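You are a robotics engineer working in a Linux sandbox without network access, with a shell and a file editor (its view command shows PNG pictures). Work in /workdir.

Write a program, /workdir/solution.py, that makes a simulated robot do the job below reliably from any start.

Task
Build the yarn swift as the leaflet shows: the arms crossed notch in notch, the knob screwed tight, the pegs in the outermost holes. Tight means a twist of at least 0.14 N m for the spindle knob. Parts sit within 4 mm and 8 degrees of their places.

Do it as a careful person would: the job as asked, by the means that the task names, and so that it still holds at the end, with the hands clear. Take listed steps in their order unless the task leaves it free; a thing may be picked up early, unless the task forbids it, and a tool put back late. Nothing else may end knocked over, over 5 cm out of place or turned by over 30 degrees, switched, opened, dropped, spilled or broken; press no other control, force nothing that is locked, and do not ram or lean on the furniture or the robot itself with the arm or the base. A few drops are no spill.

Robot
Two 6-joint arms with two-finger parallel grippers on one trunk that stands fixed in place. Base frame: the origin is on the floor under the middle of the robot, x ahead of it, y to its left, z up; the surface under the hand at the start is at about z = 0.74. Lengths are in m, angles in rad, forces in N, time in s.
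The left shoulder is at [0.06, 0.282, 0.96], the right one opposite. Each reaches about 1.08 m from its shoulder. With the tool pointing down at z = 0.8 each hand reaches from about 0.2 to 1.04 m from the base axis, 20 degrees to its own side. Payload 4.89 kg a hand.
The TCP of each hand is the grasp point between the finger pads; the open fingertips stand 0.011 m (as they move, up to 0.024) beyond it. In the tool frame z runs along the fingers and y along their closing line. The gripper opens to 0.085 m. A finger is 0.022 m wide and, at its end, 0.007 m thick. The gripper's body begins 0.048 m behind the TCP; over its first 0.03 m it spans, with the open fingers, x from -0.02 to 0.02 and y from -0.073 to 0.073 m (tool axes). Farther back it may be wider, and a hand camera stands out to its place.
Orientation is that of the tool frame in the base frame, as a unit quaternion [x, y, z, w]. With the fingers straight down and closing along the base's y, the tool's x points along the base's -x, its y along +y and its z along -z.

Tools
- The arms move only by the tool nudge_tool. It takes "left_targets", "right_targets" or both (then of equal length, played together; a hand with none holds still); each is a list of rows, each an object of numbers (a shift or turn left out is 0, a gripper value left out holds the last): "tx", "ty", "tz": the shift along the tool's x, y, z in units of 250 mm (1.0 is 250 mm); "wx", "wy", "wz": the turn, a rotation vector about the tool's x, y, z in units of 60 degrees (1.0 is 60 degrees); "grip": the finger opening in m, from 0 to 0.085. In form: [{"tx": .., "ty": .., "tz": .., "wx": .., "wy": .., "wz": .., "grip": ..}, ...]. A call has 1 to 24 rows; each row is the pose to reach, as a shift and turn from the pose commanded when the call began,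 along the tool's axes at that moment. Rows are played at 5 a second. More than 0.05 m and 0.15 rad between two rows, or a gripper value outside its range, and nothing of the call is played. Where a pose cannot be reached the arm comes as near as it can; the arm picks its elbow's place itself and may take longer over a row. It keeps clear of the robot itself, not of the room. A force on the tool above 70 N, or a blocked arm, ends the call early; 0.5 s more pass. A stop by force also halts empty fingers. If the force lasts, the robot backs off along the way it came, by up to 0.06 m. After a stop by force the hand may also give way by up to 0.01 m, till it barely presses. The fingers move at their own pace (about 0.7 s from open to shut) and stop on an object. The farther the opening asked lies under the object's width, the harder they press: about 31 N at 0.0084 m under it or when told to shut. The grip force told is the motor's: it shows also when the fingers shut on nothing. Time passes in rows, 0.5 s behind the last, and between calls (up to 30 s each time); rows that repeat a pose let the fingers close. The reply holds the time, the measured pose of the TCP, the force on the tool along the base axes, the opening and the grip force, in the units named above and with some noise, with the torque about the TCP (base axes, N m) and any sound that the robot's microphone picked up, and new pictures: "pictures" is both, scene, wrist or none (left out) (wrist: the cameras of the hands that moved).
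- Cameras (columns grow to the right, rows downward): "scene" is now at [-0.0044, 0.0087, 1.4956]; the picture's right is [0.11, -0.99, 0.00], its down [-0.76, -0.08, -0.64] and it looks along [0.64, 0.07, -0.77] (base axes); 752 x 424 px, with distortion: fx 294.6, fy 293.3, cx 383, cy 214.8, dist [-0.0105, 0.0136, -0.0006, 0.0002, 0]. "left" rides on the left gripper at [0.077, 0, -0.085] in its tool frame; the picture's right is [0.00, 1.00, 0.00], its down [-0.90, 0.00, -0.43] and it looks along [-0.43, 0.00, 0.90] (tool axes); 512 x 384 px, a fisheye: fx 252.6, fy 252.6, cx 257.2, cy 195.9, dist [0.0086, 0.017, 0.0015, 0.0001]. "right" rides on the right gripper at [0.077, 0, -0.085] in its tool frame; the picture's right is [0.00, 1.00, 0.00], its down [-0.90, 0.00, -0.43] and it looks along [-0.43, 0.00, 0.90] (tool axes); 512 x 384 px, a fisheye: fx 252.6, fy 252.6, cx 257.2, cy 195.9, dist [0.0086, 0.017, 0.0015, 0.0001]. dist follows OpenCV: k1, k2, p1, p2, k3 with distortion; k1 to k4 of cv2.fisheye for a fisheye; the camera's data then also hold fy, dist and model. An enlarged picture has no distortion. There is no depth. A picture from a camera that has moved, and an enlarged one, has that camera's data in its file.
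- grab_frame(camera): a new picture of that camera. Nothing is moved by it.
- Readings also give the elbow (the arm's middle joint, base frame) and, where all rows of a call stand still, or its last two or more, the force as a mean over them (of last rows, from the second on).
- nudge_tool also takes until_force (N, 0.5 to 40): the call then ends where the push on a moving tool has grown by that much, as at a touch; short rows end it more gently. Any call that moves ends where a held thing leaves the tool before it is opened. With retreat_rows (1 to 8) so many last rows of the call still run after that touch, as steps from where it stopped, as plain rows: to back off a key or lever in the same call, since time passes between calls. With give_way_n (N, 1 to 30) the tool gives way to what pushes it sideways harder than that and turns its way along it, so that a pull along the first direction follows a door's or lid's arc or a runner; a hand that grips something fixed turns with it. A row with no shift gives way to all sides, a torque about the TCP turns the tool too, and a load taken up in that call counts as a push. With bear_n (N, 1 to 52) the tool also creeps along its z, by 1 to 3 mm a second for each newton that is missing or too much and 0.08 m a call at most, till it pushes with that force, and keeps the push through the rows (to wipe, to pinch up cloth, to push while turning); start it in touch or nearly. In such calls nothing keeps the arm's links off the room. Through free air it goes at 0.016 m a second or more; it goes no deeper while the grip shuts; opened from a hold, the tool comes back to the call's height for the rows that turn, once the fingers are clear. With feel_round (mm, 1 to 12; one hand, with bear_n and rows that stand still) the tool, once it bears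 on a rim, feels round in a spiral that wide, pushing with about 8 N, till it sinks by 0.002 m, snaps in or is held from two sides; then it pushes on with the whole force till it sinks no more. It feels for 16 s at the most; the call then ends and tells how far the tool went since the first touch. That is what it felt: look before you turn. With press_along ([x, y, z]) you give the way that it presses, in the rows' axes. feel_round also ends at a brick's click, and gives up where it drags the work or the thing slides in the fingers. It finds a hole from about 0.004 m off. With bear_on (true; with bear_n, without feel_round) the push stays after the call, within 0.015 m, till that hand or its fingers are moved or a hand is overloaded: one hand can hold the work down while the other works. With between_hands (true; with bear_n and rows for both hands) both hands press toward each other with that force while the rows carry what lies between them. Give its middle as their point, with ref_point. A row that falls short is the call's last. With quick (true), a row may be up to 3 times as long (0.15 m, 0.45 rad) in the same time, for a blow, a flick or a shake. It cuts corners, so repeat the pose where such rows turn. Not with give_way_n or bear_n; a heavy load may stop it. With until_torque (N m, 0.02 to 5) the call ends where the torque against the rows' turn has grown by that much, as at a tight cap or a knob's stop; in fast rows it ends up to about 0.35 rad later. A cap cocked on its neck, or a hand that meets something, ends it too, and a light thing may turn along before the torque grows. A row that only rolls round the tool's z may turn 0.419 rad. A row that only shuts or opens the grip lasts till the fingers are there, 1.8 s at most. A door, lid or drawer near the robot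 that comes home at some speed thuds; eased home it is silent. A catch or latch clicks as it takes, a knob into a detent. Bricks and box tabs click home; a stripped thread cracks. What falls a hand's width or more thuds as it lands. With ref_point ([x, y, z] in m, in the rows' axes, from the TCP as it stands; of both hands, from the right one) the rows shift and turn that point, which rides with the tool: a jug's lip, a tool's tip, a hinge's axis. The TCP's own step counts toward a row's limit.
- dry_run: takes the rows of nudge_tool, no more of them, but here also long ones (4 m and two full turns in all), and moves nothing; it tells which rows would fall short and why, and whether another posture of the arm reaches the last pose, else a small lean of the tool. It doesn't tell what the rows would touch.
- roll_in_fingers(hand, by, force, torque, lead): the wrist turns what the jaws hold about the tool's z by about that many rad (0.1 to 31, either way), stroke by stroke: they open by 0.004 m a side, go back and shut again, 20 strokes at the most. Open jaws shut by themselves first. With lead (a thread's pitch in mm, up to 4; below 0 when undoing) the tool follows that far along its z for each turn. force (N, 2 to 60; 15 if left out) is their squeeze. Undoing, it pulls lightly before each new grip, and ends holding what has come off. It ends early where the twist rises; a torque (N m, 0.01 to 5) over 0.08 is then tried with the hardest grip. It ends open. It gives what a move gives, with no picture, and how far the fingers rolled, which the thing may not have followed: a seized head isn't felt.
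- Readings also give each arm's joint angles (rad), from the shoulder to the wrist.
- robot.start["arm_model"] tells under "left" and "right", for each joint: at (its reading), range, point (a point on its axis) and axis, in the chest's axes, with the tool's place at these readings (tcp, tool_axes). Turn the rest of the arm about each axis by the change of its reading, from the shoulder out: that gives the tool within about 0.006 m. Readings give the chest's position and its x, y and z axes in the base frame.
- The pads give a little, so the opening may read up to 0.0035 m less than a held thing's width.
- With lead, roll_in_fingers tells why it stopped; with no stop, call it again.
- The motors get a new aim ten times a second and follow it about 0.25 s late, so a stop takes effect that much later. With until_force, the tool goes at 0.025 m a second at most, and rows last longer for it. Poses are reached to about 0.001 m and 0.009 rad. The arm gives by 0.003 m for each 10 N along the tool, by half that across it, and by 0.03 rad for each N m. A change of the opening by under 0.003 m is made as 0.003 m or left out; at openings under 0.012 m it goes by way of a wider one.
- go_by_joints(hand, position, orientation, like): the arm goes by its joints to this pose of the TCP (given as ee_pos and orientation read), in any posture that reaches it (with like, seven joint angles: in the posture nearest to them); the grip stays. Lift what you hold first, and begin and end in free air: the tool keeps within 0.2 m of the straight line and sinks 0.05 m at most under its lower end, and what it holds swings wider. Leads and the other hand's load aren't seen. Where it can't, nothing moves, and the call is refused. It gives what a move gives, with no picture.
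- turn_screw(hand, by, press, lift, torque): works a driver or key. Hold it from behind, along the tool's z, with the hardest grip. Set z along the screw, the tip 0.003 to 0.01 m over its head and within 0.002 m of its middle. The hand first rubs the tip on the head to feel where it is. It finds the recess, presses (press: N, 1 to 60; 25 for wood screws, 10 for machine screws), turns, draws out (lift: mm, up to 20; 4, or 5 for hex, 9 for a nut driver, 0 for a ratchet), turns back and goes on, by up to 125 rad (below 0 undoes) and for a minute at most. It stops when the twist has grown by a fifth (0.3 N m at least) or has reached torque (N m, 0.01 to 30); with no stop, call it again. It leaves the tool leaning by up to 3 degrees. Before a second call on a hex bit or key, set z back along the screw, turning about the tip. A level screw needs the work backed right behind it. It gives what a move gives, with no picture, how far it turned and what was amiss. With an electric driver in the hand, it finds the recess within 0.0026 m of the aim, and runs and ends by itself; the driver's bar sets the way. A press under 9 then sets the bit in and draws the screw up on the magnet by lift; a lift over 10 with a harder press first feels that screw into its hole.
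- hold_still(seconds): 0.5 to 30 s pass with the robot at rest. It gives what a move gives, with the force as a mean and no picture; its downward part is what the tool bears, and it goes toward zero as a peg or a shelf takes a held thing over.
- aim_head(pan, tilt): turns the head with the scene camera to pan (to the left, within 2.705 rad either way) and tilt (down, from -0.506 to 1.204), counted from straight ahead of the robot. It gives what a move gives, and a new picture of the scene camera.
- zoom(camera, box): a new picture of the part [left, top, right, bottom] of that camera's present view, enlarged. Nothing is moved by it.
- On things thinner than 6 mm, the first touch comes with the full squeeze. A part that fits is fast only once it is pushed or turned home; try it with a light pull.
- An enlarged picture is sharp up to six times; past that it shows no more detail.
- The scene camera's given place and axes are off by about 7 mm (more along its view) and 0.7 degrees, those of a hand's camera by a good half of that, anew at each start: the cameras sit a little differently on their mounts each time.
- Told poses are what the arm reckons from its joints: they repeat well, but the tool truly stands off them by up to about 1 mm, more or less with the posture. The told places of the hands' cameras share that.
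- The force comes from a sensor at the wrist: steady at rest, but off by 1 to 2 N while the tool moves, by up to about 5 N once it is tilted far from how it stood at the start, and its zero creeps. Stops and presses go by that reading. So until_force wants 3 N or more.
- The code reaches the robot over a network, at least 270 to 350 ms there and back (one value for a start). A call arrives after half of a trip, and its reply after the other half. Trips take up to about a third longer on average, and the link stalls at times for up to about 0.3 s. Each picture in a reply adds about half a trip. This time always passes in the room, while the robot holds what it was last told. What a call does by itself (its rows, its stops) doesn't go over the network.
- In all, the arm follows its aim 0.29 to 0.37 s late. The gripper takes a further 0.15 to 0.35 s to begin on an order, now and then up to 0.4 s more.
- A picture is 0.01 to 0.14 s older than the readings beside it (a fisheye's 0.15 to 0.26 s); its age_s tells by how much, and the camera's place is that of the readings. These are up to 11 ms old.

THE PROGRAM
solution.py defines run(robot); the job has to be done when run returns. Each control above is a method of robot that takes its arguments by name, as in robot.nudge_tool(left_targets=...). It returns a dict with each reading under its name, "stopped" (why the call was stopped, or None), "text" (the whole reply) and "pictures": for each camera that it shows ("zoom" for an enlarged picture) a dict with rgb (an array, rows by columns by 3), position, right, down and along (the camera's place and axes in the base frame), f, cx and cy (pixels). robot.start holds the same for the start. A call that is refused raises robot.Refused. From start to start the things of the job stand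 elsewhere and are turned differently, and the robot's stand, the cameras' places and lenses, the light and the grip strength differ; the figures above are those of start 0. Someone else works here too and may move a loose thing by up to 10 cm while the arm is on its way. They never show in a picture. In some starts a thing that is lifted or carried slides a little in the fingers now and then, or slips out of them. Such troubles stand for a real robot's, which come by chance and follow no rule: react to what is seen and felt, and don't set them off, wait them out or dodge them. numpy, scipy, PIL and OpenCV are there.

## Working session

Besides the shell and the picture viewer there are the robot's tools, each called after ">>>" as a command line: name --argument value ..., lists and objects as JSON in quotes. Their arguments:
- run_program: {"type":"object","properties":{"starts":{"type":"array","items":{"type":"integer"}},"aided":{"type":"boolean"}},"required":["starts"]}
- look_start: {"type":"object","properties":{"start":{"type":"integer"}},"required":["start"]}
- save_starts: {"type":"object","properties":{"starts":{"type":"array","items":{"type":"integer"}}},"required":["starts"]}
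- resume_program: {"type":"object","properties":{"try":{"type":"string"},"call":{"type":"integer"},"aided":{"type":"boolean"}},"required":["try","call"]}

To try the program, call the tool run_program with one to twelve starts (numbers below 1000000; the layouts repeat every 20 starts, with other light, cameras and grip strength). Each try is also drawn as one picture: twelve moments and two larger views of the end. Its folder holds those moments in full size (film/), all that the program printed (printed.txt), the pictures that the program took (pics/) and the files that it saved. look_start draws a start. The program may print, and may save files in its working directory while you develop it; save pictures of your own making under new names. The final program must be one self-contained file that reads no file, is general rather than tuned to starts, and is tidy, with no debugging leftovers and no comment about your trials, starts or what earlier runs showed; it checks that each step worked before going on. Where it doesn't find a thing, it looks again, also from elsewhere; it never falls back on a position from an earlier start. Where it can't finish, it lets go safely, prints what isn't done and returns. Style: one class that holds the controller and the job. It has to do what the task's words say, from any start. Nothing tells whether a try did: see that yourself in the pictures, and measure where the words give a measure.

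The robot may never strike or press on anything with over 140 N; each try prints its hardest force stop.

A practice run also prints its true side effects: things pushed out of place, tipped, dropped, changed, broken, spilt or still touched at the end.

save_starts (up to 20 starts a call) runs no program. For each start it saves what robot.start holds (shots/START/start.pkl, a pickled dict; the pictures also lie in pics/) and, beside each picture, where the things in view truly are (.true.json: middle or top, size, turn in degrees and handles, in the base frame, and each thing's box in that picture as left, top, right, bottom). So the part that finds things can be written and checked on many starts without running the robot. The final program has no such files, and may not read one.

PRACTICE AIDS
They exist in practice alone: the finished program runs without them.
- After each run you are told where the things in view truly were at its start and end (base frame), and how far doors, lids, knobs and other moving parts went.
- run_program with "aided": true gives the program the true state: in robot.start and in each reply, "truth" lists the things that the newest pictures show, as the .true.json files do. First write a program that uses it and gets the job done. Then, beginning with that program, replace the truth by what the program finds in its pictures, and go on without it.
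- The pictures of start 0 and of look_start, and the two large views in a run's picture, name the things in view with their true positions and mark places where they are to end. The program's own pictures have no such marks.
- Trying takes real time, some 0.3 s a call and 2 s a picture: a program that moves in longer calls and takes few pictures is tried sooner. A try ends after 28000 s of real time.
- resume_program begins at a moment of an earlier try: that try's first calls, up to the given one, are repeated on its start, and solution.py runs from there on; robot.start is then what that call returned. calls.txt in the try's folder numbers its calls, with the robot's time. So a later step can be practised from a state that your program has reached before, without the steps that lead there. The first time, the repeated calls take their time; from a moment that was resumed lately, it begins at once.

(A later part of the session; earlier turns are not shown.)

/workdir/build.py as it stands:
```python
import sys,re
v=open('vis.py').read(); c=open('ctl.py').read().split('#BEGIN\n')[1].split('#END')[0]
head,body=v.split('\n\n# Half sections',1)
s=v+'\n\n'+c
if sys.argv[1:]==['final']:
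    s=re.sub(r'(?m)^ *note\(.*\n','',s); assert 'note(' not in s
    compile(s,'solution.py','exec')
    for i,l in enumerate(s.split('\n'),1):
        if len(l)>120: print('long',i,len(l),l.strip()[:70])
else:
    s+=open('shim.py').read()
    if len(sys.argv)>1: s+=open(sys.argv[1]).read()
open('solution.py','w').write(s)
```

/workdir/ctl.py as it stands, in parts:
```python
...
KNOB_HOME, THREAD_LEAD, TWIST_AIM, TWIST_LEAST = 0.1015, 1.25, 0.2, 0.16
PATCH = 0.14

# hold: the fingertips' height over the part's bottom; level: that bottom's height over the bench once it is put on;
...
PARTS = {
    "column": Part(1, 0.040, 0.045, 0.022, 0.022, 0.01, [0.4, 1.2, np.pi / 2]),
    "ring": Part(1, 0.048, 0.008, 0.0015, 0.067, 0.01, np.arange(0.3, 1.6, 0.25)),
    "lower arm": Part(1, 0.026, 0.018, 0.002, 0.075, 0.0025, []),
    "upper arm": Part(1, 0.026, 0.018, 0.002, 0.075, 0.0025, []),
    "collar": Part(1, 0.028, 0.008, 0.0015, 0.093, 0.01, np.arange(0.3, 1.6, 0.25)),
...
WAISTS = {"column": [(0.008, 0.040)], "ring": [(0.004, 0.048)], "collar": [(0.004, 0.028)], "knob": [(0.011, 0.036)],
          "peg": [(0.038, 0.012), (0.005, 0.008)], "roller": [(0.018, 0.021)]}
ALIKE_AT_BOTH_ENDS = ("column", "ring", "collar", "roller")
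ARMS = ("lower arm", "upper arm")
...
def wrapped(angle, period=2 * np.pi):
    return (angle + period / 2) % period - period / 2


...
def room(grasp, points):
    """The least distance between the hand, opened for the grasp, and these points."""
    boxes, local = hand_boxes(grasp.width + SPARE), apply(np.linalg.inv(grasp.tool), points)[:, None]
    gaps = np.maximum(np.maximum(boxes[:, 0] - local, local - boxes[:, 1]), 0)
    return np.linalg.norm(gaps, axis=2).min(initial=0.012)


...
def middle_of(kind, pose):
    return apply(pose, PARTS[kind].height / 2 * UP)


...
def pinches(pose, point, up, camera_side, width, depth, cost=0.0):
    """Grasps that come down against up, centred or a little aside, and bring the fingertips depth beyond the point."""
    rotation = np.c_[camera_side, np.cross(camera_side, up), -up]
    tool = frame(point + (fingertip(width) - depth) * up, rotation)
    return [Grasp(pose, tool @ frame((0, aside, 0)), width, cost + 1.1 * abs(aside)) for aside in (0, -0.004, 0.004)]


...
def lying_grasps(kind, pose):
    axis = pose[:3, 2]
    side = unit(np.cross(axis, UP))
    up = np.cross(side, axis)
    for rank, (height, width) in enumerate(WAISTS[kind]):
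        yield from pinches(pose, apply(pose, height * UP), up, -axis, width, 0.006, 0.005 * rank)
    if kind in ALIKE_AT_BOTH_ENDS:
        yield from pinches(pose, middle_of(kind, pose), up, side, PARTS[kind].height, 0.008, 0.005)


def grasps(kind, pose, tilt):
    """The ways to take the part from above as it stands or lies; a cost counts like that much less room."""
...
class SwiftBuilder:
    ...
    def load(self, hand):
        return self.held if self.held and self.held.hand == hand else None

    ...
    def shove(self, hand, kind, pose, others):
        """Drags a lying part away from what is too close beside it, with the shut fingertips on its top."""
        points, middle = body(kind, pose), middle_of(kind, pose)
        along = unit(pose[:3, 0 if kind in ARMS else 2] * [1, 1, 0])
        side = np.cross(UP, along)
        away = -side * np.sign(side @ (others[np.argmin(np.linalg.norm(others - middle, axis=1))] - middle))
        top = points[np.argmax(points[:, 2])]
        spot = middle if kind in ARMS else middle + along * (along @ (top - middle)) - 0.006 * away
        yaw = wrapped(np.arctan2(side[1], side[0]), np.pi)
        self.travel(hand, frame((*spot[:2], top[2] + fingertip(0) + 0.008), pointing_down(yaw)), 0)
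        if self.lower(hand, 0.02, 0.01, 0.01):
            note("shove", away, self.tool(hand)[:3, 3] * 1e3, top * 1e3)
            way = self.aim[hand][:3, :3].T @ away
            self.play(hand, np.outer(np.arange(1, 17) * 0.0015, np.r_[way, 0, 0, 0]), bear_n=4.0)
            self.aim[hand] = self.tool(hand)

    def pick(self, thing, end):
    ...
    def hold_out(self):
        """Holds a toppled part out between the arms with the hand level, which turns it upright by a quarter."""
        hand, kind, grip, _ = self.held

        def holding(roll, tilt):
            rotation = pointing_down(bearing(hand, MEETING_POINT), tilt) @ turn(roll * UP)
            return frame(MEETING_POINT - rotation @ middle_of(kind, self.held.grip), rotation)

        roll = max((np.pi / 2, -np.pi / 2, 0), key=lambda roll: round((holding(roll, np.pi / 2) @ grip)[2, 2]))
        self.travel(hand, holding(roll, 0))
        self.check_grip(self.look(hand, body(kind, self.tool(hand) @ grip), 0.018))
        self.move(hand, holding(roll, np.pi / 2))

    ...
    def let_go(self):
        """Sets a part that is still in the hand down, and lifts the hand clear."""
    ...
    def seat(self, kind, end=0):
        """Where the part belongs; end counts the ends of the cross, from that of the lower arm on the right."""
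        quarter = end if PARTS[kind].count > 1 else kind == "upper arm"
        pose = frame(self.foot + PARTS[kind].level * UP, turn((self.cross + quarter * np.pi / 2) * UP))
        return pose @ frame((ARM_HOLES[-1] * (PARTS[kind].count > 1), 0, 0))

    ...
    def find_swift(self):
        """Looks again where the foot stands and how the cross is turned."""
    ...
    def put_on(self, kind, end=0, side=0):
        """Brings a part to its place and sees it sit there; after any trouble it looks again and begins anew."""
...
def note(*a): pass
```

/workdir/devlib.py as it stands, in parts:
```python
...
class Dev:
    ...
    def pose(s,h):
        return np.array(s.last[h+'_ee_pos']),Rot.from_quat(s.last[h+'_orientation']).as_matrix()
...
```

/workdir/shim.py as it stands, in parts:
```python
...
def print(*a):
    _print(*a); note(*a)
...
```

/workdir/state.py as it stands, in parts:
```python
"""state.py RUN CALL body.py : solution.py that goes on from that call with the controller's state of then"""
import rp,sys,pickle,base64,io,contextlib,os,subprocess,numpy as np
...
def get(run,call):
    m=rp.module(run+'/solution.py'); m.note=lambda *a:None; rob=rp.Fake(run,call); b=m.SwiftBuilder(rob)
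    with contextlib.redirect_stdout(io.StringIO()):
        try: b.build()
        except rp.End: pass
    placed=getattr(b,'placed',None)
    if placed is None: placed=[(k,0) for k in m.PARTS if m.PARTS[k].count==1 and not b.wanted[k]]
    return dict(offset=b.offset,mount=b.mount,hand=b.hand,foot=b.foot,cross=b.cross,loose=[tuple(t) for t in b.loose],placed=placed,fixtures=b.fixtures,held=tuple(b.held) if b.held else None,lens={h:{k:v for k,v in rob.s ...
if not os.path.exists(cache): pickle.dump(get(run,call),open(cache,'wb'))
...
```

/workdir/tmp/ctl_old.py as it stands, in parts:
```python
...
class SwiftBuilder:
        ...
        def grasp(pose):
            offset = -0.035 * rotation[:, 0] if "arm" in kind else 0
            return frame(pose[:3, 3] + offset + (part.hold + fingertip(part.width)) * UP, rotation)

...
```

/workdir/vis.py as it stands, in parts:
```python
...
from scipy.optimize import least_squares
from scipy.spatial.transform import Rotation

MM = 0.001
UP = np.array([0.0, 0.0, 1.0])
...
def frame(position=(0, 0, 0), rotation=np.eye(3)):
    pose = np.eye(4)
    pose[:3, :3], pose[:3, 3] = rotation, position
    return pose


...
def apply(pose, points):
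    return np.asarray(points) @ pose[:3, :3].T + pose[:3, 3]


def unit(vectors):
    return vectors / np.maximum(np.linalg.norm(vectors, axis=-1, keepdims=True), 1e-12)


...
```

```bash
cd /workdir; awk '/DROP peg/{n++} n>=2' runs/022_start12/notes.txt | grep -v "rival\|foot <\|cross <" | cut -c1-200 | head -90; grep -n -B8 -A8 "did not shut on the knob" runs/022_start11/notes.txt | cut -c1-200
```

```text
#229 DROP peg 0.1397417774670409 [ 581.08 -256.89 1001.1 ]
#230 TEXT nudge_tool heard: thud
#231 Trouble with the peg: the peg has left the fingers
#231 TROUBLE
#236   checked peg <[ 538.24 -266.06  744.9 ] ax [0. 0.] h 0.0 s 0.21>
#237   toppled peg <[ 583.26 -274.14  754.82] ax [ 103.11 -992.82] h 5.9 s 0.62> <[ 584.82 -274.97  748.26] ax [  93.97 -995.48] h 5.4 s 0.61> [ 588.96 -318.77  747.65]
#238   toppled peg <[ 659.61 -117.63  756.17] ax [   0.85 -997.86] h 0.0 s 0.39> <[ 662.96 -117.22  755.99] ax [  15.21 -986.84] h 0.8 s 0.04> [ 663.63 -160.64  763.07]
#238 grasp peg yaw -85.0 tilt 0.0 [12.  0.] [True, False] 0.0
#241 pick peg <[ 583.36 -274.01  754.79] ax [ 105.03 -993.59] h 6.0 s 0.65> [-1.46  0.96  6.53]
#243 resync [ -0.01   2.66   0.   -24.29  -5.04  -2.78] [ 590.8 -312.3  795.1]
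#243 touched 23.628214149222227
#247 shove [-0.99 -0.11  0.  ] [ 590.8 -289.9  788.3] [ 584.04 -290.43  764.05]
#248 Trouble with the peg: the fingers met something beside the peg
#248 TROUBLE
#254   checked peg <[ 528.47 -361.28  744.82] ax [-0. -0.] h -0.0 s 0.27>
#255   toppled peg <[ 597.54 -273.75  755.43] ax [   4.19 -998.02] h 0.2 s 0.76> <[ 598.78 -273.15  748.58] ax [  11.06 -998.  ] h 0.6 s 0.75> [ 599.27 -317.06  745.85]
#255 grasp peg yaw -89.0 tilt 0.0 [12.  0.] [True, False] 0.0
#258 pick peg <[ 597.14 -273.38  754.83] ax [  14.29 -998.6 ] h 0.8 s 0.51> [-1.64 -0.23  6.25]
#260 TEXT nudge_tool stopped in row 3 (right hand): the held thing left the tool; the commanded pose is now the measured one
#260 resync [  1.06   1.32 -21.5   -8.19  -5.75  -0.06] [ 599.1 -312.2  792.7]
#264 shove [-1.   -0.01  0.  ] [ 604.  -289.9  788. ] [ 596.29 -289.88  763.95]
#265 Trouble with the peg: stopped in row 3 (right hand): the held thing left the tool; the commanded pose is now the measured one
#265 TROUBLE
#271   toppled peg <[ 601.76 -274.25  754.86] ax [ -63.31 -995.95] h -3.6 s 0.75> <[ 601.52 -274.12  755.88] ax [ -61.82 -996.09] h -3.6 s 0.78> [ 598.8  -317.95  753.11]
#271 grasp peg yaw -94.0 tilt 0.0 [12.  0.] [True, False] 0.0
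#274 pick peg <[ 602.33 -274.4   753.66] ax [ -64.43 -997.14] h -3.7 s 0.78> [ 0.8  -0.28 -2.22]
#276 TEXT nudge_tool stopped in row 4 (right hand): the held thing left the tool; the commanded pose is now the measured one
#276 resync [  0.65   1.77 -12.34 -10.55  -2.29   0.31] [ 601.7 -313.1  782.8]
#280 shove [-1.    0.06 -0.  ] [ 607.  -290.8  788. ] [ 600.23 -290.67  762.97]
#281 Trouble with the peg: stopped in row 4 (right hand): the held thing left the tool; the commanded pose is now the measured one
#281 TROUBLE
#287   toppled peg <[ 602.5  -274.6   754.92] ax [ -95.43 -993.54] h -5.5 s 0.74> <[ 602.22 -274.32  756.81] ax [ -93.5  -993.39] h -5.4 s 0.77> [ 598.11 -318.03  753.88]
#287 grasp peg yaw -95.0 tilt 0.0 [12.  0.] [True, False] 0.0
#290 pick peg <[ 602.64 -274.75  753.13] ax [ -95.28 -994.77] h -5.5 s 0.76> [ 0.42 -0.43 -3.68]
#292 TEXT nudge_tool stopped in row 3 (right hand): the held thing left the tool; the commanded pose is now the measured one
#292 resync [ -0.13   1.89 -14.6  -14.51  -9.11  -0.99] [ 601.  -314.2  784.6]
#296 shove [-1.   0.1 -0. ] [ 605.7 -291.4  794.3] [ 600.04 -290.93  762.48]
#297 resync [ 0.39 -0.02  7.8  -3.61  8.18  0.53] [ 582.3 -289.2  786.5]
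#297 Trouble with the peg: stopped in row 3 (right hand): the held thing left the tool; the commanded pose is now the measured one
#297 TROUBLE
#303   toppled peg <[ 602.62 -274.59  754.96] ax [ -96.58 -993.44] h -5.6 s 0.69> <[ 602.36 -274.28  756.82] ax [ -93.67 -993.37] h -5.4 s 0.78> [ 598.24 -317.98  753.89]
#303 grasp peg yaw -95.0 tilt 0.0 [12.  0.] [True, False] 0.0
#306 pick peg <[ 602.69 -274.2   754.68] ax [ -93.62 -994.44] h -5.4 s 0.70> [ 0.33  0.08 -2.14]
#308 TEXT nudge_tool stopped in row 3 (right hand): the held thing left the tool; the commanded pose is now the measured one
#308 resync [  0.66   1.49 -16.26 -18.97  -3.37  -5.21] [ 600.9 -313.4  787.4]
#312 shove [-1.    0.09 -0.  ] [ 606.4 -290.3  788.4] [ 600.1  -290.49  763.85]
#313 Trouble with the peg: stopped in row 3 (right hand): the held thing left the tool; the commanded pose is now the measured one
#313 TROUBLE
#319   toppled peg <[ 596.71 -273.91  755.4 ] ax [ -78.17 -994.32] h -4.5 s 0.76> <[ 596.52 -273.93  756.27] ax [ -79.91 -994.35] h -4.5 s 0.78> [ 593.   -317.68  753.19]
#319 grasp peg yaw -95.0 tilt 0.0 [12.  0.] [True, False] 0.0
#322 pick peg <[ 596.82 -274.07  754.16] ax [ -82.07 -995.75] h -4.7 s 0.79> [ 0.3  -0.14 -2.12]
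#324 TEXT nudge_tool stopped in row 4 (right hand): the held thing left the tool; the commanded pose is now the measured one
#324 resync [  0.27   2.7  -12.36 -17.25  -5.77  -1.95] [ 596.3 -313.5  783.2]
#328 shove [-1.    0.08 -0.  ] [ 600.6 -290.1  788.1] [ 594.68 -290.35  763.45]
#329 Trouble with the peg: stopped in row 4 (right hand): the held thing left the tool; the commanded pose is now the measured one
#329 TROUBLE
#335   checked peg <[ 540.7  -365.43  744.78] ax [ 0. -0.] h 0.0 s 0.19>
#336   checked peg <[ 528.69 -373.22  745.08] ax [ 0. -0.] h 0.0 s 0.23>
#337   toppled peg <[ 585.75 -273.65  755.27] ax [ -56.56 -995.89] h -3.2 s 0.74> <[ 585.61 -273.66  757.31] ax [ -56.45 -995.4 ] h -3.2 s 0.77> [ 583.12 -317.46  753.91]
#337 grasp peg yaw -93.0 tilt 0.0 [12.  0.] [True, False] 0.0
#340 pick peg <[ 586.29 -273.64  754.93] ax [ -59.34 -997.17] h -3.4 s 0.80> [ 0.68  0.02 -2.38]
#342 touched 23.643502651706115
#346 shove [ 1.   -0.06  0.  ] [ 579.7 -289.6  788.5] [ 584.28 -289.99  764.13]
#347 Trouble with the peg: the fingers met something beside the peg
#347 TROUBLE
#353   toppled peg <[ 600.56 -274.62  755.2 ] ax [ -93.69 -993.43] h -5.4 s 0.68> <[ 600.19 -274.4   756.67] ax [ -92.1  -993.36] h -5.3 s 0.77> [ 596.14 -318.1   753.64]
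#353 grasp peg yaw -95.0 tilt 0.0 [12.  0.] [True, False] 0.0
#356 pick peg <[ 600.79 -274.27  755.17] ax [ -93.54 -994.36] h -5.4 s 0.76> [ 0.6   0.12 -1.5 ]
#358 TEXT nudge_tool stopped in row 3 (right hand): the held thing left the tool; the commanded pose is now the measured one
#358 resync [  0.99   1.52 -20.24 -19.07  -2.5   -7.98] [ 599.1 -313.7  791.8]
#362 shove [-1.    0.09 -0.  ] [ 605.  -291.3  788. ] [ 598.21 -290.58  764.3 ]
#363 Trouble with the peg: stopped in row 3 (right hand): the held thing left the tool; the commanded pose is now the measured one
#363 TROUBLE
#369   checked peg <[ 529.21 -370.5   744.38] ax [0. 0.] h 0.0 s 0.15>
#370   toppled peg <[ 600.78 -275.25  755.13] ax [-135.98 -988.6 ] h -7.8 s 0.75> <[ 600.6  -274.93  756.58] ax [-135.03 -988.33] h -7.8 s 0.80> [ 594.66 -318.41  753.48]
#370 grasp peg yaw -98.0 tilt 0.0 [12.  0.] [True, False] 0.0
#373 pick peg <[ 600.88 -275.04  754.74] ax [-136.37 -989.62] h -7.8 s 0.78> [ 0.28 -0.11 -1.83]
#375 touched 21.398550414829852
#379 shove [-0.99  0.14 -0.  ] [ 604.8 -291.1  788.1] [ 597.62 -291.18  763.96]
#380 Trouble with the peg: the fingers met something beside the peg
#380 TROUBLE
#383 Stopped: the peg could not be put on. Not done: pegs, rollers.
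#384 real 2266 cpu 429
87-#145 inserted 0.6522222730840355 [-0.7, -0.6, 6.7] [610.1  88.2 859.1]
88-#145 inserted 0.6522222730840355 [-0.7, -0.6, 6.7] [610.1  88.2 859.1]
89-#145 inserted 0.6522222730840355 [-0.7, -0.6, 6.7] [610.1  88.2 859.1]
90-#145 inserted 0.6522222730840355 [-0.7, -0.6, 6.7] [610.1  88.2 859.1]
91-#148 sits collar <[609.95  88.3  833.47] ax [1.87 1.34] h -90.0 s 0.76> [-0.14  0.53  0.69]
92-#150 grasp knob yaw 0.0 tilt 0.0 [36.  0.] [True, True] 12.0
93-#153 pick knob <[ 440.21 -254.05  744.9 ] ax [-0. -0.] h -0.0 s 0.92> [ 1.14 -0.24  0.73]
94-#156 gripped 0.0 [0.3, 0.5, 0.4] [-0.39  0.35 -0.23 -4.    0.    0.  ]
95:#157 Trouble with the knob: the fingers did not shut on the knob
96-#157 TROUBLE
97-#160   rival <[609.85  87.61 739.76] ax [0. 0.] h -0.0 s 0.48> <[609.83  87.61 739.76] ax [0. 0.] h -0.0 s 0.49>
98-#160 foot <[609.85  87.61 739.76] ax [0. 0.] h -0.0 s 0.48>
99-#160 cross <[609.69  86.91 814.64] ax [ 0. -0.] h 0.1 s 0.86>
100-#163   checked knob <[ 455.52 -325.69  744.81] ax [-0.  0.] h -0.0 s 0.92>
101-#163 grasp knob yaw -90.0 tilt 0.0 [36.  0.] [True, True] 11.8
102-#166 pick knob <[ 455.79 -325.83  744.74] ax [-0.  0.] h -0.0 s 0.96> [ 0.26 -0.14 -0.08]
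103-#169 gripped 0.0348 [0.3, -0.2, 0.9] [ 0.13 -0.09 -0.19  0.    2.83 -2.83]
```

```bash
cd /workdir; python3 - <<'E'
s=open('ctl.py').read()
def rep(a,b):
    global s
    assert s.count(a)==1,a
    s=s.replace(a,b)
rep('''        along = unit(pose[:3, 0 if kind in ARMS else 2] * [1, 1, 0])
        side = np.cross(UP, along)
        away = -side * np.sign(side @ (others[np.argmin(np.linalg.norm(others - middle, axis=1))] - middle))
        top = points[np.argmax(points[:, 2])]
        spot = middle if kind in ARMS else middle + along * (along @ (top - middle)) - 0.006 * away
''','''        along = unit(pose[:3, 0 if kind in ARMS else 2] * [1, 1, 0])
        side, nearest = np.cross(UP, along), KDTree(others)

        def gain(way):
            gaps = [nearest.query(points + share * DRAG * way)[0].min() for share in (0, 0.5, 1)]
            spaces = [max(room(grasp, others) - grasp.cost for grasp in grasps(kind, frame(length * way) @ pose, 0.0))
                      for length in (DRAG, 2 * DRAG)]
            return min(gaps[1:]) >= min(gaps[0] - MM, 0.004), 2 * spaces[0] + spaces[1] + 0.2 * gaps[2]

        away, top = max((side, -side, along, -along), key=gain), points[np.argmax(points[:, 2])]
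        note("ways", [gain(way) for way in (side, -side, along, -along)])
        spot = middle if kind in ARMS else middle + along * (along @ (top - middle)) - 0.006 * side * (side @ away)
''')
rep('''np.outer(np.arange(1, 17) * 0.0015, np.r_[way, 0, 0, 0])''','''np.outer(np.arange(1, 17) * DRAG / 16, np.r_[way, 0, 0, 0])''')
rep('''PATCH = 0.14
''','''PATCH, DRAG = 0.14, 0.024
''')
rep('''"""Drags a lying part away from what is too close beside it, with the shut fingertips on its top."""''','''"""Drags a lying part toward where the hand finds more room, with the shut fingertips on its top."""''')
open('ctl.py','w').write(s)
v=open('vis.py').read()
v=v.replace('''from scipy.spatial.transform''','''from scipy.spatial import KDTree
from scipy.spatial.transform''')
open('vis.py','w').write(v)
t=open('state.py').read()
t=t.replace("fixtures=b.fixtures,","fixtures=b.fixtures,tints=b.tints,phantoms=b.phantoms,berths=b.berths,")
open('state.py','w').write(t)
E
cat rp.py; sed -n 228,236p runs/022_start12/calls.txt | cut -c1-150
cat > tmp/body.py <<'E'
def _body(b):
    b.let_go(); b.find_swift()
    done=[e for k,e in b.placed if k=='peg']
    print(done, [(t.kind,t.pose[:3,3].round(3)) for t in b.loose])
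    b.put_on('peg', [e for e in range(4) if e not in done and b.seat('peg',e)[0,3]>b.foot[0]+0.1][0], -1)
    print('ok')
E
time python3 state.py 022_start12 231 tmp/body.py
```

```text
"""replay a recorded run offline and draw the fits:  rp.py RUN [call numbers]"""
import sys, pickle, importlib.util, glob, numpy as np, cv2
from PIL import Image
import dbg
def load(run):
    log=pickle.load(open(run+'/log.pkl','rb'))
    ids=sorted({f.split('/')[-1].split('_')[0] for f in glob.glob(run+'/pics/*.png')},key=int); j=0
    for i,(n,k,r) in enumerate(log):
        if isinstance(r,dict) and r['pictures']: r['_id']=ids[j] if j<len(ids) else None; j+=1
    return log
def fill(run,i,r):
    for k,p in r['pictures'].items():
        f=glob.glob(f'{run}/pics/{r["_id"]}_{k}.png')
        if f: p['rgb']=np.array(Image.open(f[0]).convert('RGB'))
    return r
class End(BaseException): pass
class Fake:
    class Refused(Exception): pass
    def __init__(s,run,last=10**9):
        s.run=run; s.log=load(run); s.i=0; s.last=last; s.start=fill(run,0,s.log[0][2])
    def __getattr__(s,name):
        def f(**k):
            s.i+=1
            if s.i>=len(s.log) or s.i>s.last: raise End
            n,kk,r=s.log[s.i]
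            if n!=name: print('DIVERGED',s.i,n,name); raise End
            if isinstance(r,str): raise s.Refused(r)
            return fill(s.run,s.i,r)
        return f
def module(path):
    spec=importlib.util.spec_from_file_location('sol',path); m=importlib.util.module_from_spec(spec); spec.loader.exec_module(m); return m
def replay(run,calls,code=None,quiet=True):
    m=module(code or run+'/solution.py'); rob=Fake(run,max(calls)); out=[]
    if quiet: m.note=lambda *a:None
    orig=m.search
    def search(shot,kind,*a,**k):
        r=orig(shot,kind,*a,**k)
        if rob.i in calls: out.append(dict(i=rob.i,shot=shot._replace(free=shot.free.copy()),kind=kind,args=a,found=r))
        return r
    m.search=search
    try: m._run(rob)
    except End: pass
    return m,out
if __name__=='__main__':
    run=glob.glob('runs/%s*'%sys.argv[1])[0]; calls=set(map(int,sys.argv[2:]))
    m,out=replay(run,calls)
    dbg.outline=m.outline
    ims=[]
    for o in out:
        im=dbg.overlay(o['shot'],[(o['kind'],f.pose) for f in o['found'][:1]]).copy()
        cv2.putText(im,'%d %s %s'%(o['i'],o['kind'],[round(f.support,2) for f in o['found'][:3]]),(5,18),0,.55,(255,255,0),2); ims.append(im)
    dbg.sheet(ims,'tmp/a.png',min(4,len(ims)))
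    pickle.dump([dict(o,shot=tuple(o['shot']),found=[tuple(f) for f in o['found']]) for o in out],open('tmp/out.pkl','wb'))
228 626.6 s nudge_tool
229 628.2 s nudge_tool
230 630.2 s nudge_tool
231 632.2 s nudge_tool
232 635.2 s nudge_tool
233 635.5 s grab_frame
234 639.6 s nudge_tool
235 640.0 s zoom
236 640.7 s zoom
real	0m44.310s
user	1m11.813s
sys	0m0.776s
```

>>> resume_program --try "022_start12" --call 231 --aided true

```text
start 12: the program crashed; ended at 1329 s after 157 calls; force stops 0; side effects: none; picture: runs/023_start12/film.png
truly, at the start (base frame, m): swift foot middle [0.61, -0.012, 0.797], turned -90.0 degrees; spindle column middle [0.49, 0.298, 0.767], turned -86.0 degrees; thrust ring middle [0.484, 0.398, 0.749], turned -86.0 degrees; nylon collar middle [0.428, -0.275, 0.749], turned 115.0 degrees; swift arm middle [0.417, -0.01, 0.762], turned -92.0 degrees; swift arm middle [0.467, -0.012, 0.762], turned -92.0 degrees; swift peg middle [0.574, 0.399, 0.791], turned -86.0 degrees; yarn roller middle [0.654, 0.404, 0.772], turned -86.0 degrees; swift peg middle [0.579, 0.309, 0.791], turned -86.0 degrees; yarn roller middle [0.659, 0.314, 0.772], turned -86.0 degrees; swift peg middle [0.55, -0.297, 0.791], turned -90.0 degrees; yarn roller middle [0.622, -0.32, 0.772], turned -177.0 degrees; swift peg middle [0.55, -0.387, 0.791], turned -90.0 degrees; yarn roller middle [0.664, -0.397, 0.772], turned 59.0 degrees; spindle knob middle [0.577, -0.435, 0.757], turned -142.0 degrees; spindle parts tray middle [0.577, 0.354, 0.751], turned -86.0 degrees
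truly, at the end (base frame, m): swift foot middle [0.61, -0.012, 0.797], turned -90.0 degrees; spindle column middle [0.61, -0.012, 0.784], turned -113.0 degrees; thrust ring middle [0.61, -0.011, 0.811], turned -112.0 degrees; nylon collar middle [0.61, -0.012, 0.837], turned 137.0 degrees; swift arm middle [0.609, -0.012, 0.824], turned -90.0 degrees; swift arm middle [0.61, -0.012, 0.824], turned 0.0 degrees; swift peg middle [0.574, 0.399, 0.791], turned -86.0 degrees; yarn roller middle [0.654, 0.404, 0.772], turned -86.0 degrees; swift peg middle [0.579, 0.309, 0.791], turned -86.0 degrees; yarn roller middle [0.659, 0.314, 0.772], turned -86.0 degrees; swift peg middle [0.585, -0.321, 0.754], turned 20.0 degrees; yarn roller middle [0.604, -0.379, 0.76], turned -62.0 degrees; swift peg middle [0.609, -0.178, 0.861], turned -93.0 degrees; yarn roller middle [0.664, -0.397, 0.772], turned 59.0 degrees; spindle knob middle [0.61, -0.012, 0.854], turned -31.0 degrees; spindle parts tray middle [0.577, 0.354, 0.751], turned -86.0 degrees
[0] [('peg', array([0.57, 0.4 , 0.74])), ('peg', array([0.58, 0.31, 0.75])), ('roller', array([ 0.66, -0.4 ,  0.74])), ('roller', array([ 0.62, -0.32,  0.74])), ('roller', array([0.65, 0.41, 0.74])), ('roller', array([0.66, 0.32, 0.74])), ('peg', array([ 0.58, -0.26,  0.74]))]
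Trouble with the peg: the fingers met something beside the peg
Trouble with the peg: stopped in row 4 (right hand): the held thing left the tool; the commanded pose is now the measured one
Trouble with the peg: stopped in row 3 (right hand): the held thing left the tool; the commanded pose is now the measured one
Trouble with the peg: the fingers met something beside the peg
Trouble with the peg: the fingers met something beside the peg
Trouble with the peg: stopped in row 3 (right hand): the held thing left the tool; the commanded pose is now the measured one
Trouble with the peg: the fingers met something beside the peg
Trouble with the peg: the fingers met something beside the peg
Trouble with the peg: the fingers met something beside the peg
Trouble with the peg: the fingers met something beside the peg
real 1041 cpu 481
Traceback (most recent call last):
  File "solution.py", line 1499, in run
    _run(rec)
    ~~~~^^^^^
  File "solution.py", line 1512, in _run
    _body(_restore(rec))
    ~~~~~^^^^^^^^^^^^^^^
  File "solution.py", line 1517, in _body
    b.put_on('peg', [e for e in range(4) if e not in done and b.seat('peg',e)[0,3]>b.foot[0]+0.1][0], -1)
    ~~~~~~~~^^^^^^^^^^^^^^^^^^^^^^^^^^^^^^^^^^^^^^^^^^^^^^^^^^^^^^^^^^^^^^^^^^^^^^^^^^^^^^^^^^^^^^^^^^^^^
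  File "solution.py", line 1374, in put_on
    raise RuntimeError("the %s could not be put on" % kind)
RuntimeError: the peg could not be put on
```

```bash
cd /workdir; grep -v "rival\|foot <\|cross <\|TROUBLE\|resync\|checked" runs/023_start12/notes.txt | sed 's/np.float64//g; s/np.True_/T/g; s/np.False_/F/g' | sed -E 's/([0-9]\.[0-9]{4})[0-9]+/\1/g' | cut -c1-170 | head -60
```

```text
#2 [0] [('peg', array([0.57, 0.4 , 0.74])), ('peg', array([0.58, 0.31, 0.75])), ('roller', array([ 0.66, -0.4 ,  0.74])), ('roller', array([ 0.62, -0.32,  0.74])), ('roll
#5   toppled peg <[ 582.93 -274.14  754.82] ax [ 103.86 -992.7 ] h 6.0 s 0.66> <[ 584.42 -274.86  748.45] ax [  94.96 -995.33] h 5.5 s 0.64> [ 588.6  -318.65  747.69]
#6   toppled peg <[ 659.09 -117.57  756.07] ax [   9.63 -997.9 ] h 0.6 s 0.37> <[ 664.08 -115.75  749.99] ax [  26.54 -982.82] h 1.4 s 0.06> [ 665.25 -158.99  758.03]
#6 grasp peg yaw -85.0 tilt 0.0 [12.  0.] [True, False] 0.0
#9 pick peg <[ 583.39 -274.28  753.02] ax [ 103.16 -994.47] h 5.9 s 0.54> [-1.03  0.58  4.58]
#11 touched 23.7378
#11 ways [(F, (9.3494e-05)), (F, (2.8125e-05)), (T, (0.0016)), (T, (0.0016))]
#15 shove [-0.1   0.99  0.  ] [ 583.7 -290.5  788.4] [ 584.02 -290.49  762.65]
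#16 Trouble with the peg: the fingers met something beside the peg
#22   toppled peg <[ 585.37 -274.11  754.99] ax [  74.13 -994.97] h 4.3 s 0.79> <[ 586.94 -273.48  747.3 ] ax [  70.3  -996.28] h 4.0 s 0.73> [ 590.03 -317.31  745.1 ]
#22 grasp peg yaw -86.0 tilt 0.0 [12.  0.] [True, False] 0.0
#25 pick peg <[ 585.7  -274.23  753.87] ax [  77.14 -996.08] h 4.4 s 0.53> [-1.24 -0.75  6.57]
#27 TEXT nudge_tool stopped in row 4 (right hand): the held thing left the tool; the commanded pose is now the measured one
#27 ways [(F, (7.7212e-05)), (F, (3.9037e-05)), (T, (0.0014)), (T, (0.0020))]
#31 shove [-0.08  1.    0.  ] [ 586.2 -290.9  787.9] [ 585.76 -290.69  763.1 ]
#32 Trouble with the peg: stopped in row 4 (right hand): the held thing left the tool; the commanded pose is now the measured one
#39   toppled peg <[ 585.5  -274.09  754.96] ax [  80.13 -994.68] h 4.6 s 0.78> <[ 587.07 -273.58  746.99] ax [  76.63 -995.86] h 4.4 s 0.72> [ 590.44 -317.4   744.84]
#39 grasp peg yaw -86.0 tilt 0.0 [12.  0.] [True, False] 0.0
#42 pick peg <[ 585.87 -274.42  753.78] ax [  82.39 -995.68] h 4.7 s 0.55> [-1.2  -0.84  6.79]
#44 touched 20.6700
#44 ways [(F, (6.0651e-05)), (F, (6.4325e-05)), (T, (0.0018)), (T, (0.0019))]
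#45 TEXT nudge_tool stopped in row 3 (right hand): the held thing left the tool; the commanded pose is now the measured one
#45 Trouble with the peg: stopped in row 3 (right hand): the held thing left the tool; the commanded pose is now the measured one
#51   toppled peg <[ 585.69 -274.27  754.96] ax [  79.64 -994.55] h 4.6 s 0.78> <[ 587.14 -273.75  747.01] ax [  76.55 -995.84] h 4.4 s 0.74> [ 590.5  -317.56  744.83]
#51 grasp peg yaw -86.0 tilt 0.0 [12.  0.] [True, False] 0.0
#54 pick peg <[ 585.92 -274.41  753.81] ax [  80.9  -995.56] h 4.6 s 0.51> [-1.21 -0.66  6.8 ]
#56 touched 23.9485
#56 ways [(F, (0.0001)), (F, (6.7587e-05)), (T, (0.0018)), (T, (0.0019))]
#60 shove [-0.08  1.    0.  ] [ 586.7 -290.3  788.2] [ 586.22 -290.9   762.97]
#61 Trouble with the peg: the fingers met something beside the peg
#67   toppled peg <[ 585.58 -274.52  754.96] ax [  86.89 -994.03] h 5.0 s 0.77> <[ 587.15 -273.9   747.02] ax [  83.8 -995.3] h 4.8 s 0.74> [ 590.84 -317.69  744.89]
#67 grasp peg yaw -85.0 tilt 0.0 [12.  0.] [True, False] 0.0
#70 pick peg <[ 585.8  -273.96  755.14] ax [  90.3  -995.06] h 5.2 s 0.55> [-1.35 -0.06  8.12]
#72 touched 23.4429
#72 ways [(F, (7.3337e-05)), (F, (5.6418e-05)), (T, (0.0024)), (T, (0.0019))]
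#76 shove [ 0.09 -1.   -0.  ] [ 587.5 -290.5  788. ] [ 586.24 -290.39  764.42]
#77 Trouble with the peg: the fingers met something beside the peg
#83   toppled peg <[ 585.88 -275.08  754.91] ax [  87.66 -993.92] h 5.0 s 0.74> <[ 587.37 -274.47  747.57] ax [  85.02 -994.7 ] h 4.9 s 0.74> [ 591.11 -318.24  745.02]
#83 grasp peg yaw -85.0 tilt 0.0 [12.  0.] [True, False] 0.0
#86 pick peg <[ 586.27 -274.92  753.79] ax [  88.08 -995.45] h 5.1 s 0.54> [-1.1  -0.44  6.22]
#88 touched 23.8128
#88 ways [(F, (0.0001)), (F, (4.1565e-05)), (T, (0.0025)), (T, (0.0018))]
#89 TEXT nudge_tool stopped in row 3 (right hand): the held thing left the tool; the commanded pose is now the measured one
#89 Trouble with the peg: stopped in row 3 (right hand): the held thing left the tool; the commanded pose is now the measured one
#95   toppled peg <[ 577.08 -275.95  754.77] ax [ 131.25 -989.24] h 7.6 s 0.70> <[ 578.55 -275.34  746.22] ax [ 128.01 -991.25] h 7.4 s 0.71> [ 584.18 -318.95  744.81]
#95 grasp peg yaw -83.0 tilt 0.0 [12.  0.] [True, False] 0.0
#98 pick peg <[ 577.64 -276.09  754.01] ax [ 130.23 -990.68] h 7.5 s 0.76> [-0.91 -0.76  7.78]
#100 touched 15.5279
#100 ways [(F, (9.3409e-05)), (F, (9.9886e-05)), (T, (0.0017)), (F, (0.0005))]
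#104 shove [ 0.13 -0.99 -0.  ] [ 580.7 -292.3  788. ] [ 578.76 -292.47  763.31]
#105 Trouble with the peg: the fingers met something beside the peg
#111   toppled peg <[ 579.79 -275.95  754.91] ax [ 115.76 -991.49] h 6.7 s 0.66> <[ 581.55 -275.25  746.25] ax [ 116.44 -992.48] h 6.7 s 0.73> [ 586.67 -318.92  744.59]
#111 grasp peg yaw -83.0 tilt 0.0 [12.  0.] [True, False] 0.0
#114 pick peg <[ 580.38 -275.57  754.42] ax [ 119.73 -991.74] h 6.8 s 0.79> [-1.17 -0.33  8.17]
#116 touched 9.9496
#116 ways [(F, (6.0821e-05)), (F, (7.8546e-05)), (T, (0.0013)), (T, (0.0010))]
#120 shove [ 0.12 -0.99 -0.  ] [ 582.8 -291.9  788.2] [ 581.17 -292.04  763.6 ]
#121 Trouble with the peg: the fingers met something beside the peg
#127   toppled peg <[ 580.03 -276.62  755.04] ax [ 110.03 -991.99] h 6.3 s 0.65> <[ 581.64 -276.02  746.12] ax [ 112.02 -992.85] h 6.4 s 0.73> [ 586.57 -319.71  744.31]
#127 grasp peg yaw -84.0 tilt 0.0 [12.  0.] [True, False] 0.0
```

```bash
cd /workdir; python3 - <<'E'
s=open('ctl.py').read()
def rep(a,b):
    global s
    assert s.count(a)==1,a
    s=s.replace(a,b)
i=s.index('        side, nearest = np.cross(UP, along), KDTree'); j=s.index('        yaw = wrapped(np.arctan2(side[1]')
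s=s[:i]+'''        side = np.cross(UP, along)
        away = -side * np.sign(side @ (others[np.argmin(np.linalg.norm(others - middle, axis=1))] - middle))
        top = points[np.argmax(points[:, 2])]
        spot = middle if kind in ARMS else middle + along * (along @ (top - middle)) - 0.006 * away
'''+s[j:]
rep('* DRAG / 16','* 0.0015'); rep('PATCH, DRAG = 0.14, 0.024','PATCH = 0.14')
rep('"""Drags a lying part toward where the hand finds more room, with the shut fingertips on its top."""','"""Drags a lying part away from what is too close beside it, with the shut fingertips on its top."""')
rep('''    for rank, (height, width) in enumerate(WAISTS[kind]):
        yield from pinches(pose, apply(pose, height * UP), up, -axis, width, 0.006, 0.005 * rank)
    if kind in ALIKE_AT_BOTH_ENDS:
        yield from pinches(pose, middle_of(kind, pose), up, side, PARTS[kind].height, 0.008, 0.005)
''','''    for rank, (height, width) in enumerate(WAISTS[kind]):
        for camera_side, cost in ((-axis, 0.0), (axis, 0.02)):
            yield from pinches(pose, apply(pose, height * UP), up, camera_side, width, 0.006, cost + 0.005 * rank)
    if kind in ALIKE_AT_BOTH_ENDS:
        yield from pinches(pose, middle_of(kind, pose), up, side, PARTS[kind].height, 0.008, 0.005)
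''')
rep('"peg": [(0.038, 0.012), (0.005, 0.008)]','"peg": [(0.038, 0.012), (0.005, 0.008), (0.078, 0.012)]')
open('ctl.py','w').write(s)
v=open('vis.py').read()
v=v.replace('from scipy.spatial import KDTree\n','')
open('vis.py','w').write(v)
E
python3 - <<'E'
import rp
log=rp.load('/workdir/runs/022_start12'); m=log[0][2]['arm_model']['right']
print([j['range'] for j in (m['joints'] if isinstance(m,dict) and 'joints' in m else m)] if 1 else 0)
E
```

```text
Traceback (most recent call last):
  File "<stdin>", line 3, in <module>
TypeError: string indices must be integers, not 'str'
```

```bash
cd /workdir; python3 - <<'E'
import rp
log=rp.load('/workdir/runs/022_start12'); m=log[0][2]['arm_model']['right']
print(m['range'])
E
python3 state.py 022_start12 231 tmp/body.py
```

```text
[[-2.96706, 2.96706], [-1.65806, 1.95477], [0.0, 0.0], [0.03491, 2.86234], [-1.15192, 4.76475], [-2.96706, 2.96706], [-3.05433, 3.05433]]
```

```bash
cd /workdir; python3 - <<'E'
s=open('ctl.py').read()
def rep(a,b):
    global s
    assert s.count(a)==1,a
    s=s.replace(a,b)
rep('"peg": [(0.038, 0.012), (0.005, 0.008), (0.078, 0.012)]','"peg": [(0.038, 0.012), (0.005, 0.008)]')
rep('''        roll = max((np.pi / 2, -np.pi / 2, 0), key=lambda roll: round((holding(roll, np.pi / 2) @ grip)[2, 2]))''',
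'''        roll = max((np.pi / 2, -np.pi / 2, 0, 2.98), key=lambda roll: round((holding(roll, np.pi / 2) @ grip)[2, 2]))''')
open('ctl.py','w').write(s)
E
python3 state.py 022_start12 231 tmp/body.py
```

```text
(no output)
```

>>> resume_program --try "022_start12" --call 231 --aided true

```text
start 12: the program ran to its end; ended at 895 s after 67 calls; force stops 0; side effects: none; picture: runs/024_start12/film.png
truly, at the start (base frame, m): swift foot middle [0.61, -0.012, 0.797], turned -90.0 degrees; spindle column middle [0.49, 0.298, 0.767], turned -86.0 degrees; thrust ring middle [0.484, 0.398, 0.749], turned -86.0 degrees; nylon collar middle [0.428, -0.275, 0.749], turned 115.0 degrees; swift arm middle [0.417, -0.01, 0.762], turned -92.0 degrees; swift arm middle [0.467, -0.012, 0.762], turned -92.0 degrees; swift peg middle [0.574, 0.399, 0.791], turned -86.0 degrees; yarn roller middle [0.654, 0.404, 0.772], turned -86.0 degrees; swift peg middle [0.579, 0.309, 0.791], turned -86.0 degrees; yarn roller middle [0.659, 0.314, 0.772], turned -86.0 degrees; swift peg middle [0.55, -0.297, 0.791], turned -90.0 degrees; yarn roller middle [0.622, -0.32, 0.772], turned -177.0 degrees; swift peg middle [0.55, -0.387, 0.791], turned -90.0 degrees; yarn roller middle [0.664, -0.397, 0.772], turned 59.0 degrees; spindle knob middle [0.577, -0.435, 0.757], turned -142.0 degrees; spindle parts tray middle [0.577, 0.354, 0.751], turned -86.0 degrees
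truly, at the end (base frame, m): swift foot middle [0.61, -0.012, 0.797], turned -90.0 degrees; spindle column middle [0.61, -0.012, 0.784], turned -113.0 degrees; thrust ring middle [0.61, -0.011, 0.811], turned -112.0 degrees; nylon collar middle [0.61, -0.012, 0.837], turned 137.0 degrees; swift arm middle [0.609, -0.012, 0.824], turned -90.0 degrees; swift arm middle [0.609, -0.012, 0.824], turned 0.0 degrees; swift peg middle [0.574, 0.399, 0.791], turned -86.0 degrees; yarn roller middle [0.654, 0.404, 0.772], turned -86.0 degrees; swift peg middle [0.579, 0.309, 0.791], turned -86.0 degrees; yarn roller middle [0.659, 0.314, 0.772], turned -86.0 degrees; swift peg middle [0.774, -0.012, 0.861], turned -68.0 degrees; yarn roller middle [0.623, -0.32, 0.772], turned 180.0 degrees; swift peg middle [0.609, -0.178, 0.861], turned -93.0 degrees; yarn roller middle [0.664, -0.397, 0.772], turned 59.0 degrees; spindle knob middle [0.61, -0.012, 0.854], turned -31.0 degrees; yarn swift leaflet middle [0.887, -0.022, 0.873], turned -87.0 degrees
[0] [('peg', array([0.57, 0.4 , 0.74])), ('peg', array([0.58, 0.31, 0.75])), ('roller', array([ 0.66, -0.4 ,  0.74])), ('roller', array([ 0.62, -0.32,  0.74])), ('roller', array([0.65, 0.41, 0.74])), ('roller', array([0.66, 0.32, 0.74])), ('peg', array([ 0.58, -0.26,  0.74]))]
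Trouble with the peg: the fingers met something beside the peg
Trouble with the peg: the fingers met something beside the peg
ok
real 397 cpu 150
```

```bash
cd /workdir; grep -v "rival\|foot <\|cross <\|TROUBLE\|resync\|checked" runs/024_start12/notes.txt | cut -c1-170 | tail -28; cp ctl.py tmp/ctl_024.py; cp vis.py tmp/vis_024.py; python3 build.py final; grep -n "note\|pickle\|open(\|truth" solution.py; wc -l solution.py
```

```text
#2 [0] [('peg', array([0.57, 0.4 , 0.74])), ('peg', array([0.58, 0.31, 0.75])), ('roller', array([ 0.66, -0.4 ,  0.74])), ('roller', array([ 0.62, -0.32,  0.74])), ('roll
#5   toppled peg <[ 582.98 -274.24  754.7 ] ax [ 103.44 -992.73] h 5.9 s 0.66> <[ 584.23 -274.97  749.07] ax [  95.45 -995.2 ] h 5.5 s 0.60> [ 588.43 -318.76  748.13]
#6   toppled peg <[ 602.92 -223.38  756.1 ] ax [ 42.54 997.74] h 177.6 s 0.35> <[ 604.57 -223.59  761.6 ] ax [-40.81 988.97] h -177.7 s 0.22> [ 602.78 -180.08  767.87]
#6 grasp peg yaw -85.0 tilt 0.0 [12.  0.] [True, False] 0.0
#9 pick peg <[ 583.32 -273.6   755.08] ax [ 106.57 -993.22] h 6.1 s 0.66> [-0.91  1.37  6.  ]
#11 touched 23.81156233947901
#15 shove [-0.99 -0.11  0.  ] [ 592.  -289.9  788.6] [ 584.03 -290.06  764.27]
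#16 Trouble with the peg: the fingers met something beside the peg
#22   toppled peg <[ 580.58 -274.36  755.03] ax [  75.14 -994.92] h 4.3 s 0.77> <[ 581.92 -273.74  747.71] ax [  72.95 -995.83] h 4.2 s 0.74> [ 585.13 -317.56  745.3 ]
#22 grasp peg yaw -86.0 tilt 0.0 [12.  0.] [True, False] 0.0
#25 pick peg <[ 581.08 -274.29  754.66] ax [  75.18 -996.1 ] h 4.3 s 0.80> [-0.84 -0.55  6.95]
#27 touched 15.122503878905903
#31 shove [ 1.    0.08 -0.  ] [ 576.2 -290.8  787.9] [ 581.28 -290.76  763.85]
#32 Trouble with the peg: the fingers met something beside the peg
#38   toppled peg <[ 597.86 -273.89  754.88] ax [  -5.34 -998.04] h -0.3 s 0.78> <[ 597.58 -273.79  755.78] ax [  -5.03 -998.29] h -0.3 s 0.77> [ 597.36 -317.72  753.22]
#38 grasp peg yaw 90.0 tilt 0.0 [ 8. 25.] [True, True] 1.8
#41 pick peg <[ 597.87 -272.01  753.2 ] ax [  -4.42 -996.44] h -0.3 s 0.83> [ 0.29  1.78 -2.59]
#44 gripped 0.0076 [0.1, 0.3, 0.2] [ 0.65  0.33 -0.26 -0.25  5.04  2.65]
#49 in hand peg <[ 565.01  -25.31 1071.39] ax [806.27 591.52] h 126.3 s 0.72> change [-0.26  1.71  0.42 -0.17  0.   -0.  ] open 0.0076
#50 grasp peg yaw 0.0 tilt 0.0 [12.  0.] [True, True] 12.0
#55 gripped 0.0116 [-0.6, -0.8, 0.2] [-0.35 -0.1  -0.41 -3.12 -0.07 -1.9 ]
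#62 in hand peg <[782.36 -13.91 852.43] ax [ 1.63 -3.66] h 94.6 s 0.54> change [ 0.27  0.58 -0.24  0.13 -0.01 -0.  ] open 0.0116
#62 target arm end <[773.95 -11.53 832.81] ax [-0. -0.] h -0.0 s 0.82> [-0.41  0.03  0.02]
#64 inserted -2.8677829535901367 [0.4, 0.0, -0.3] [775.06 -12.69 898.86]
#67 sits peg <[773.79 -11.73 816.67] ax [-1.02  1.13] h -0.0 s 0.73> [-0.57 -0.2  -0.12]
#67 ok
#67 real 397 cpu 150
1423 solution.py
```

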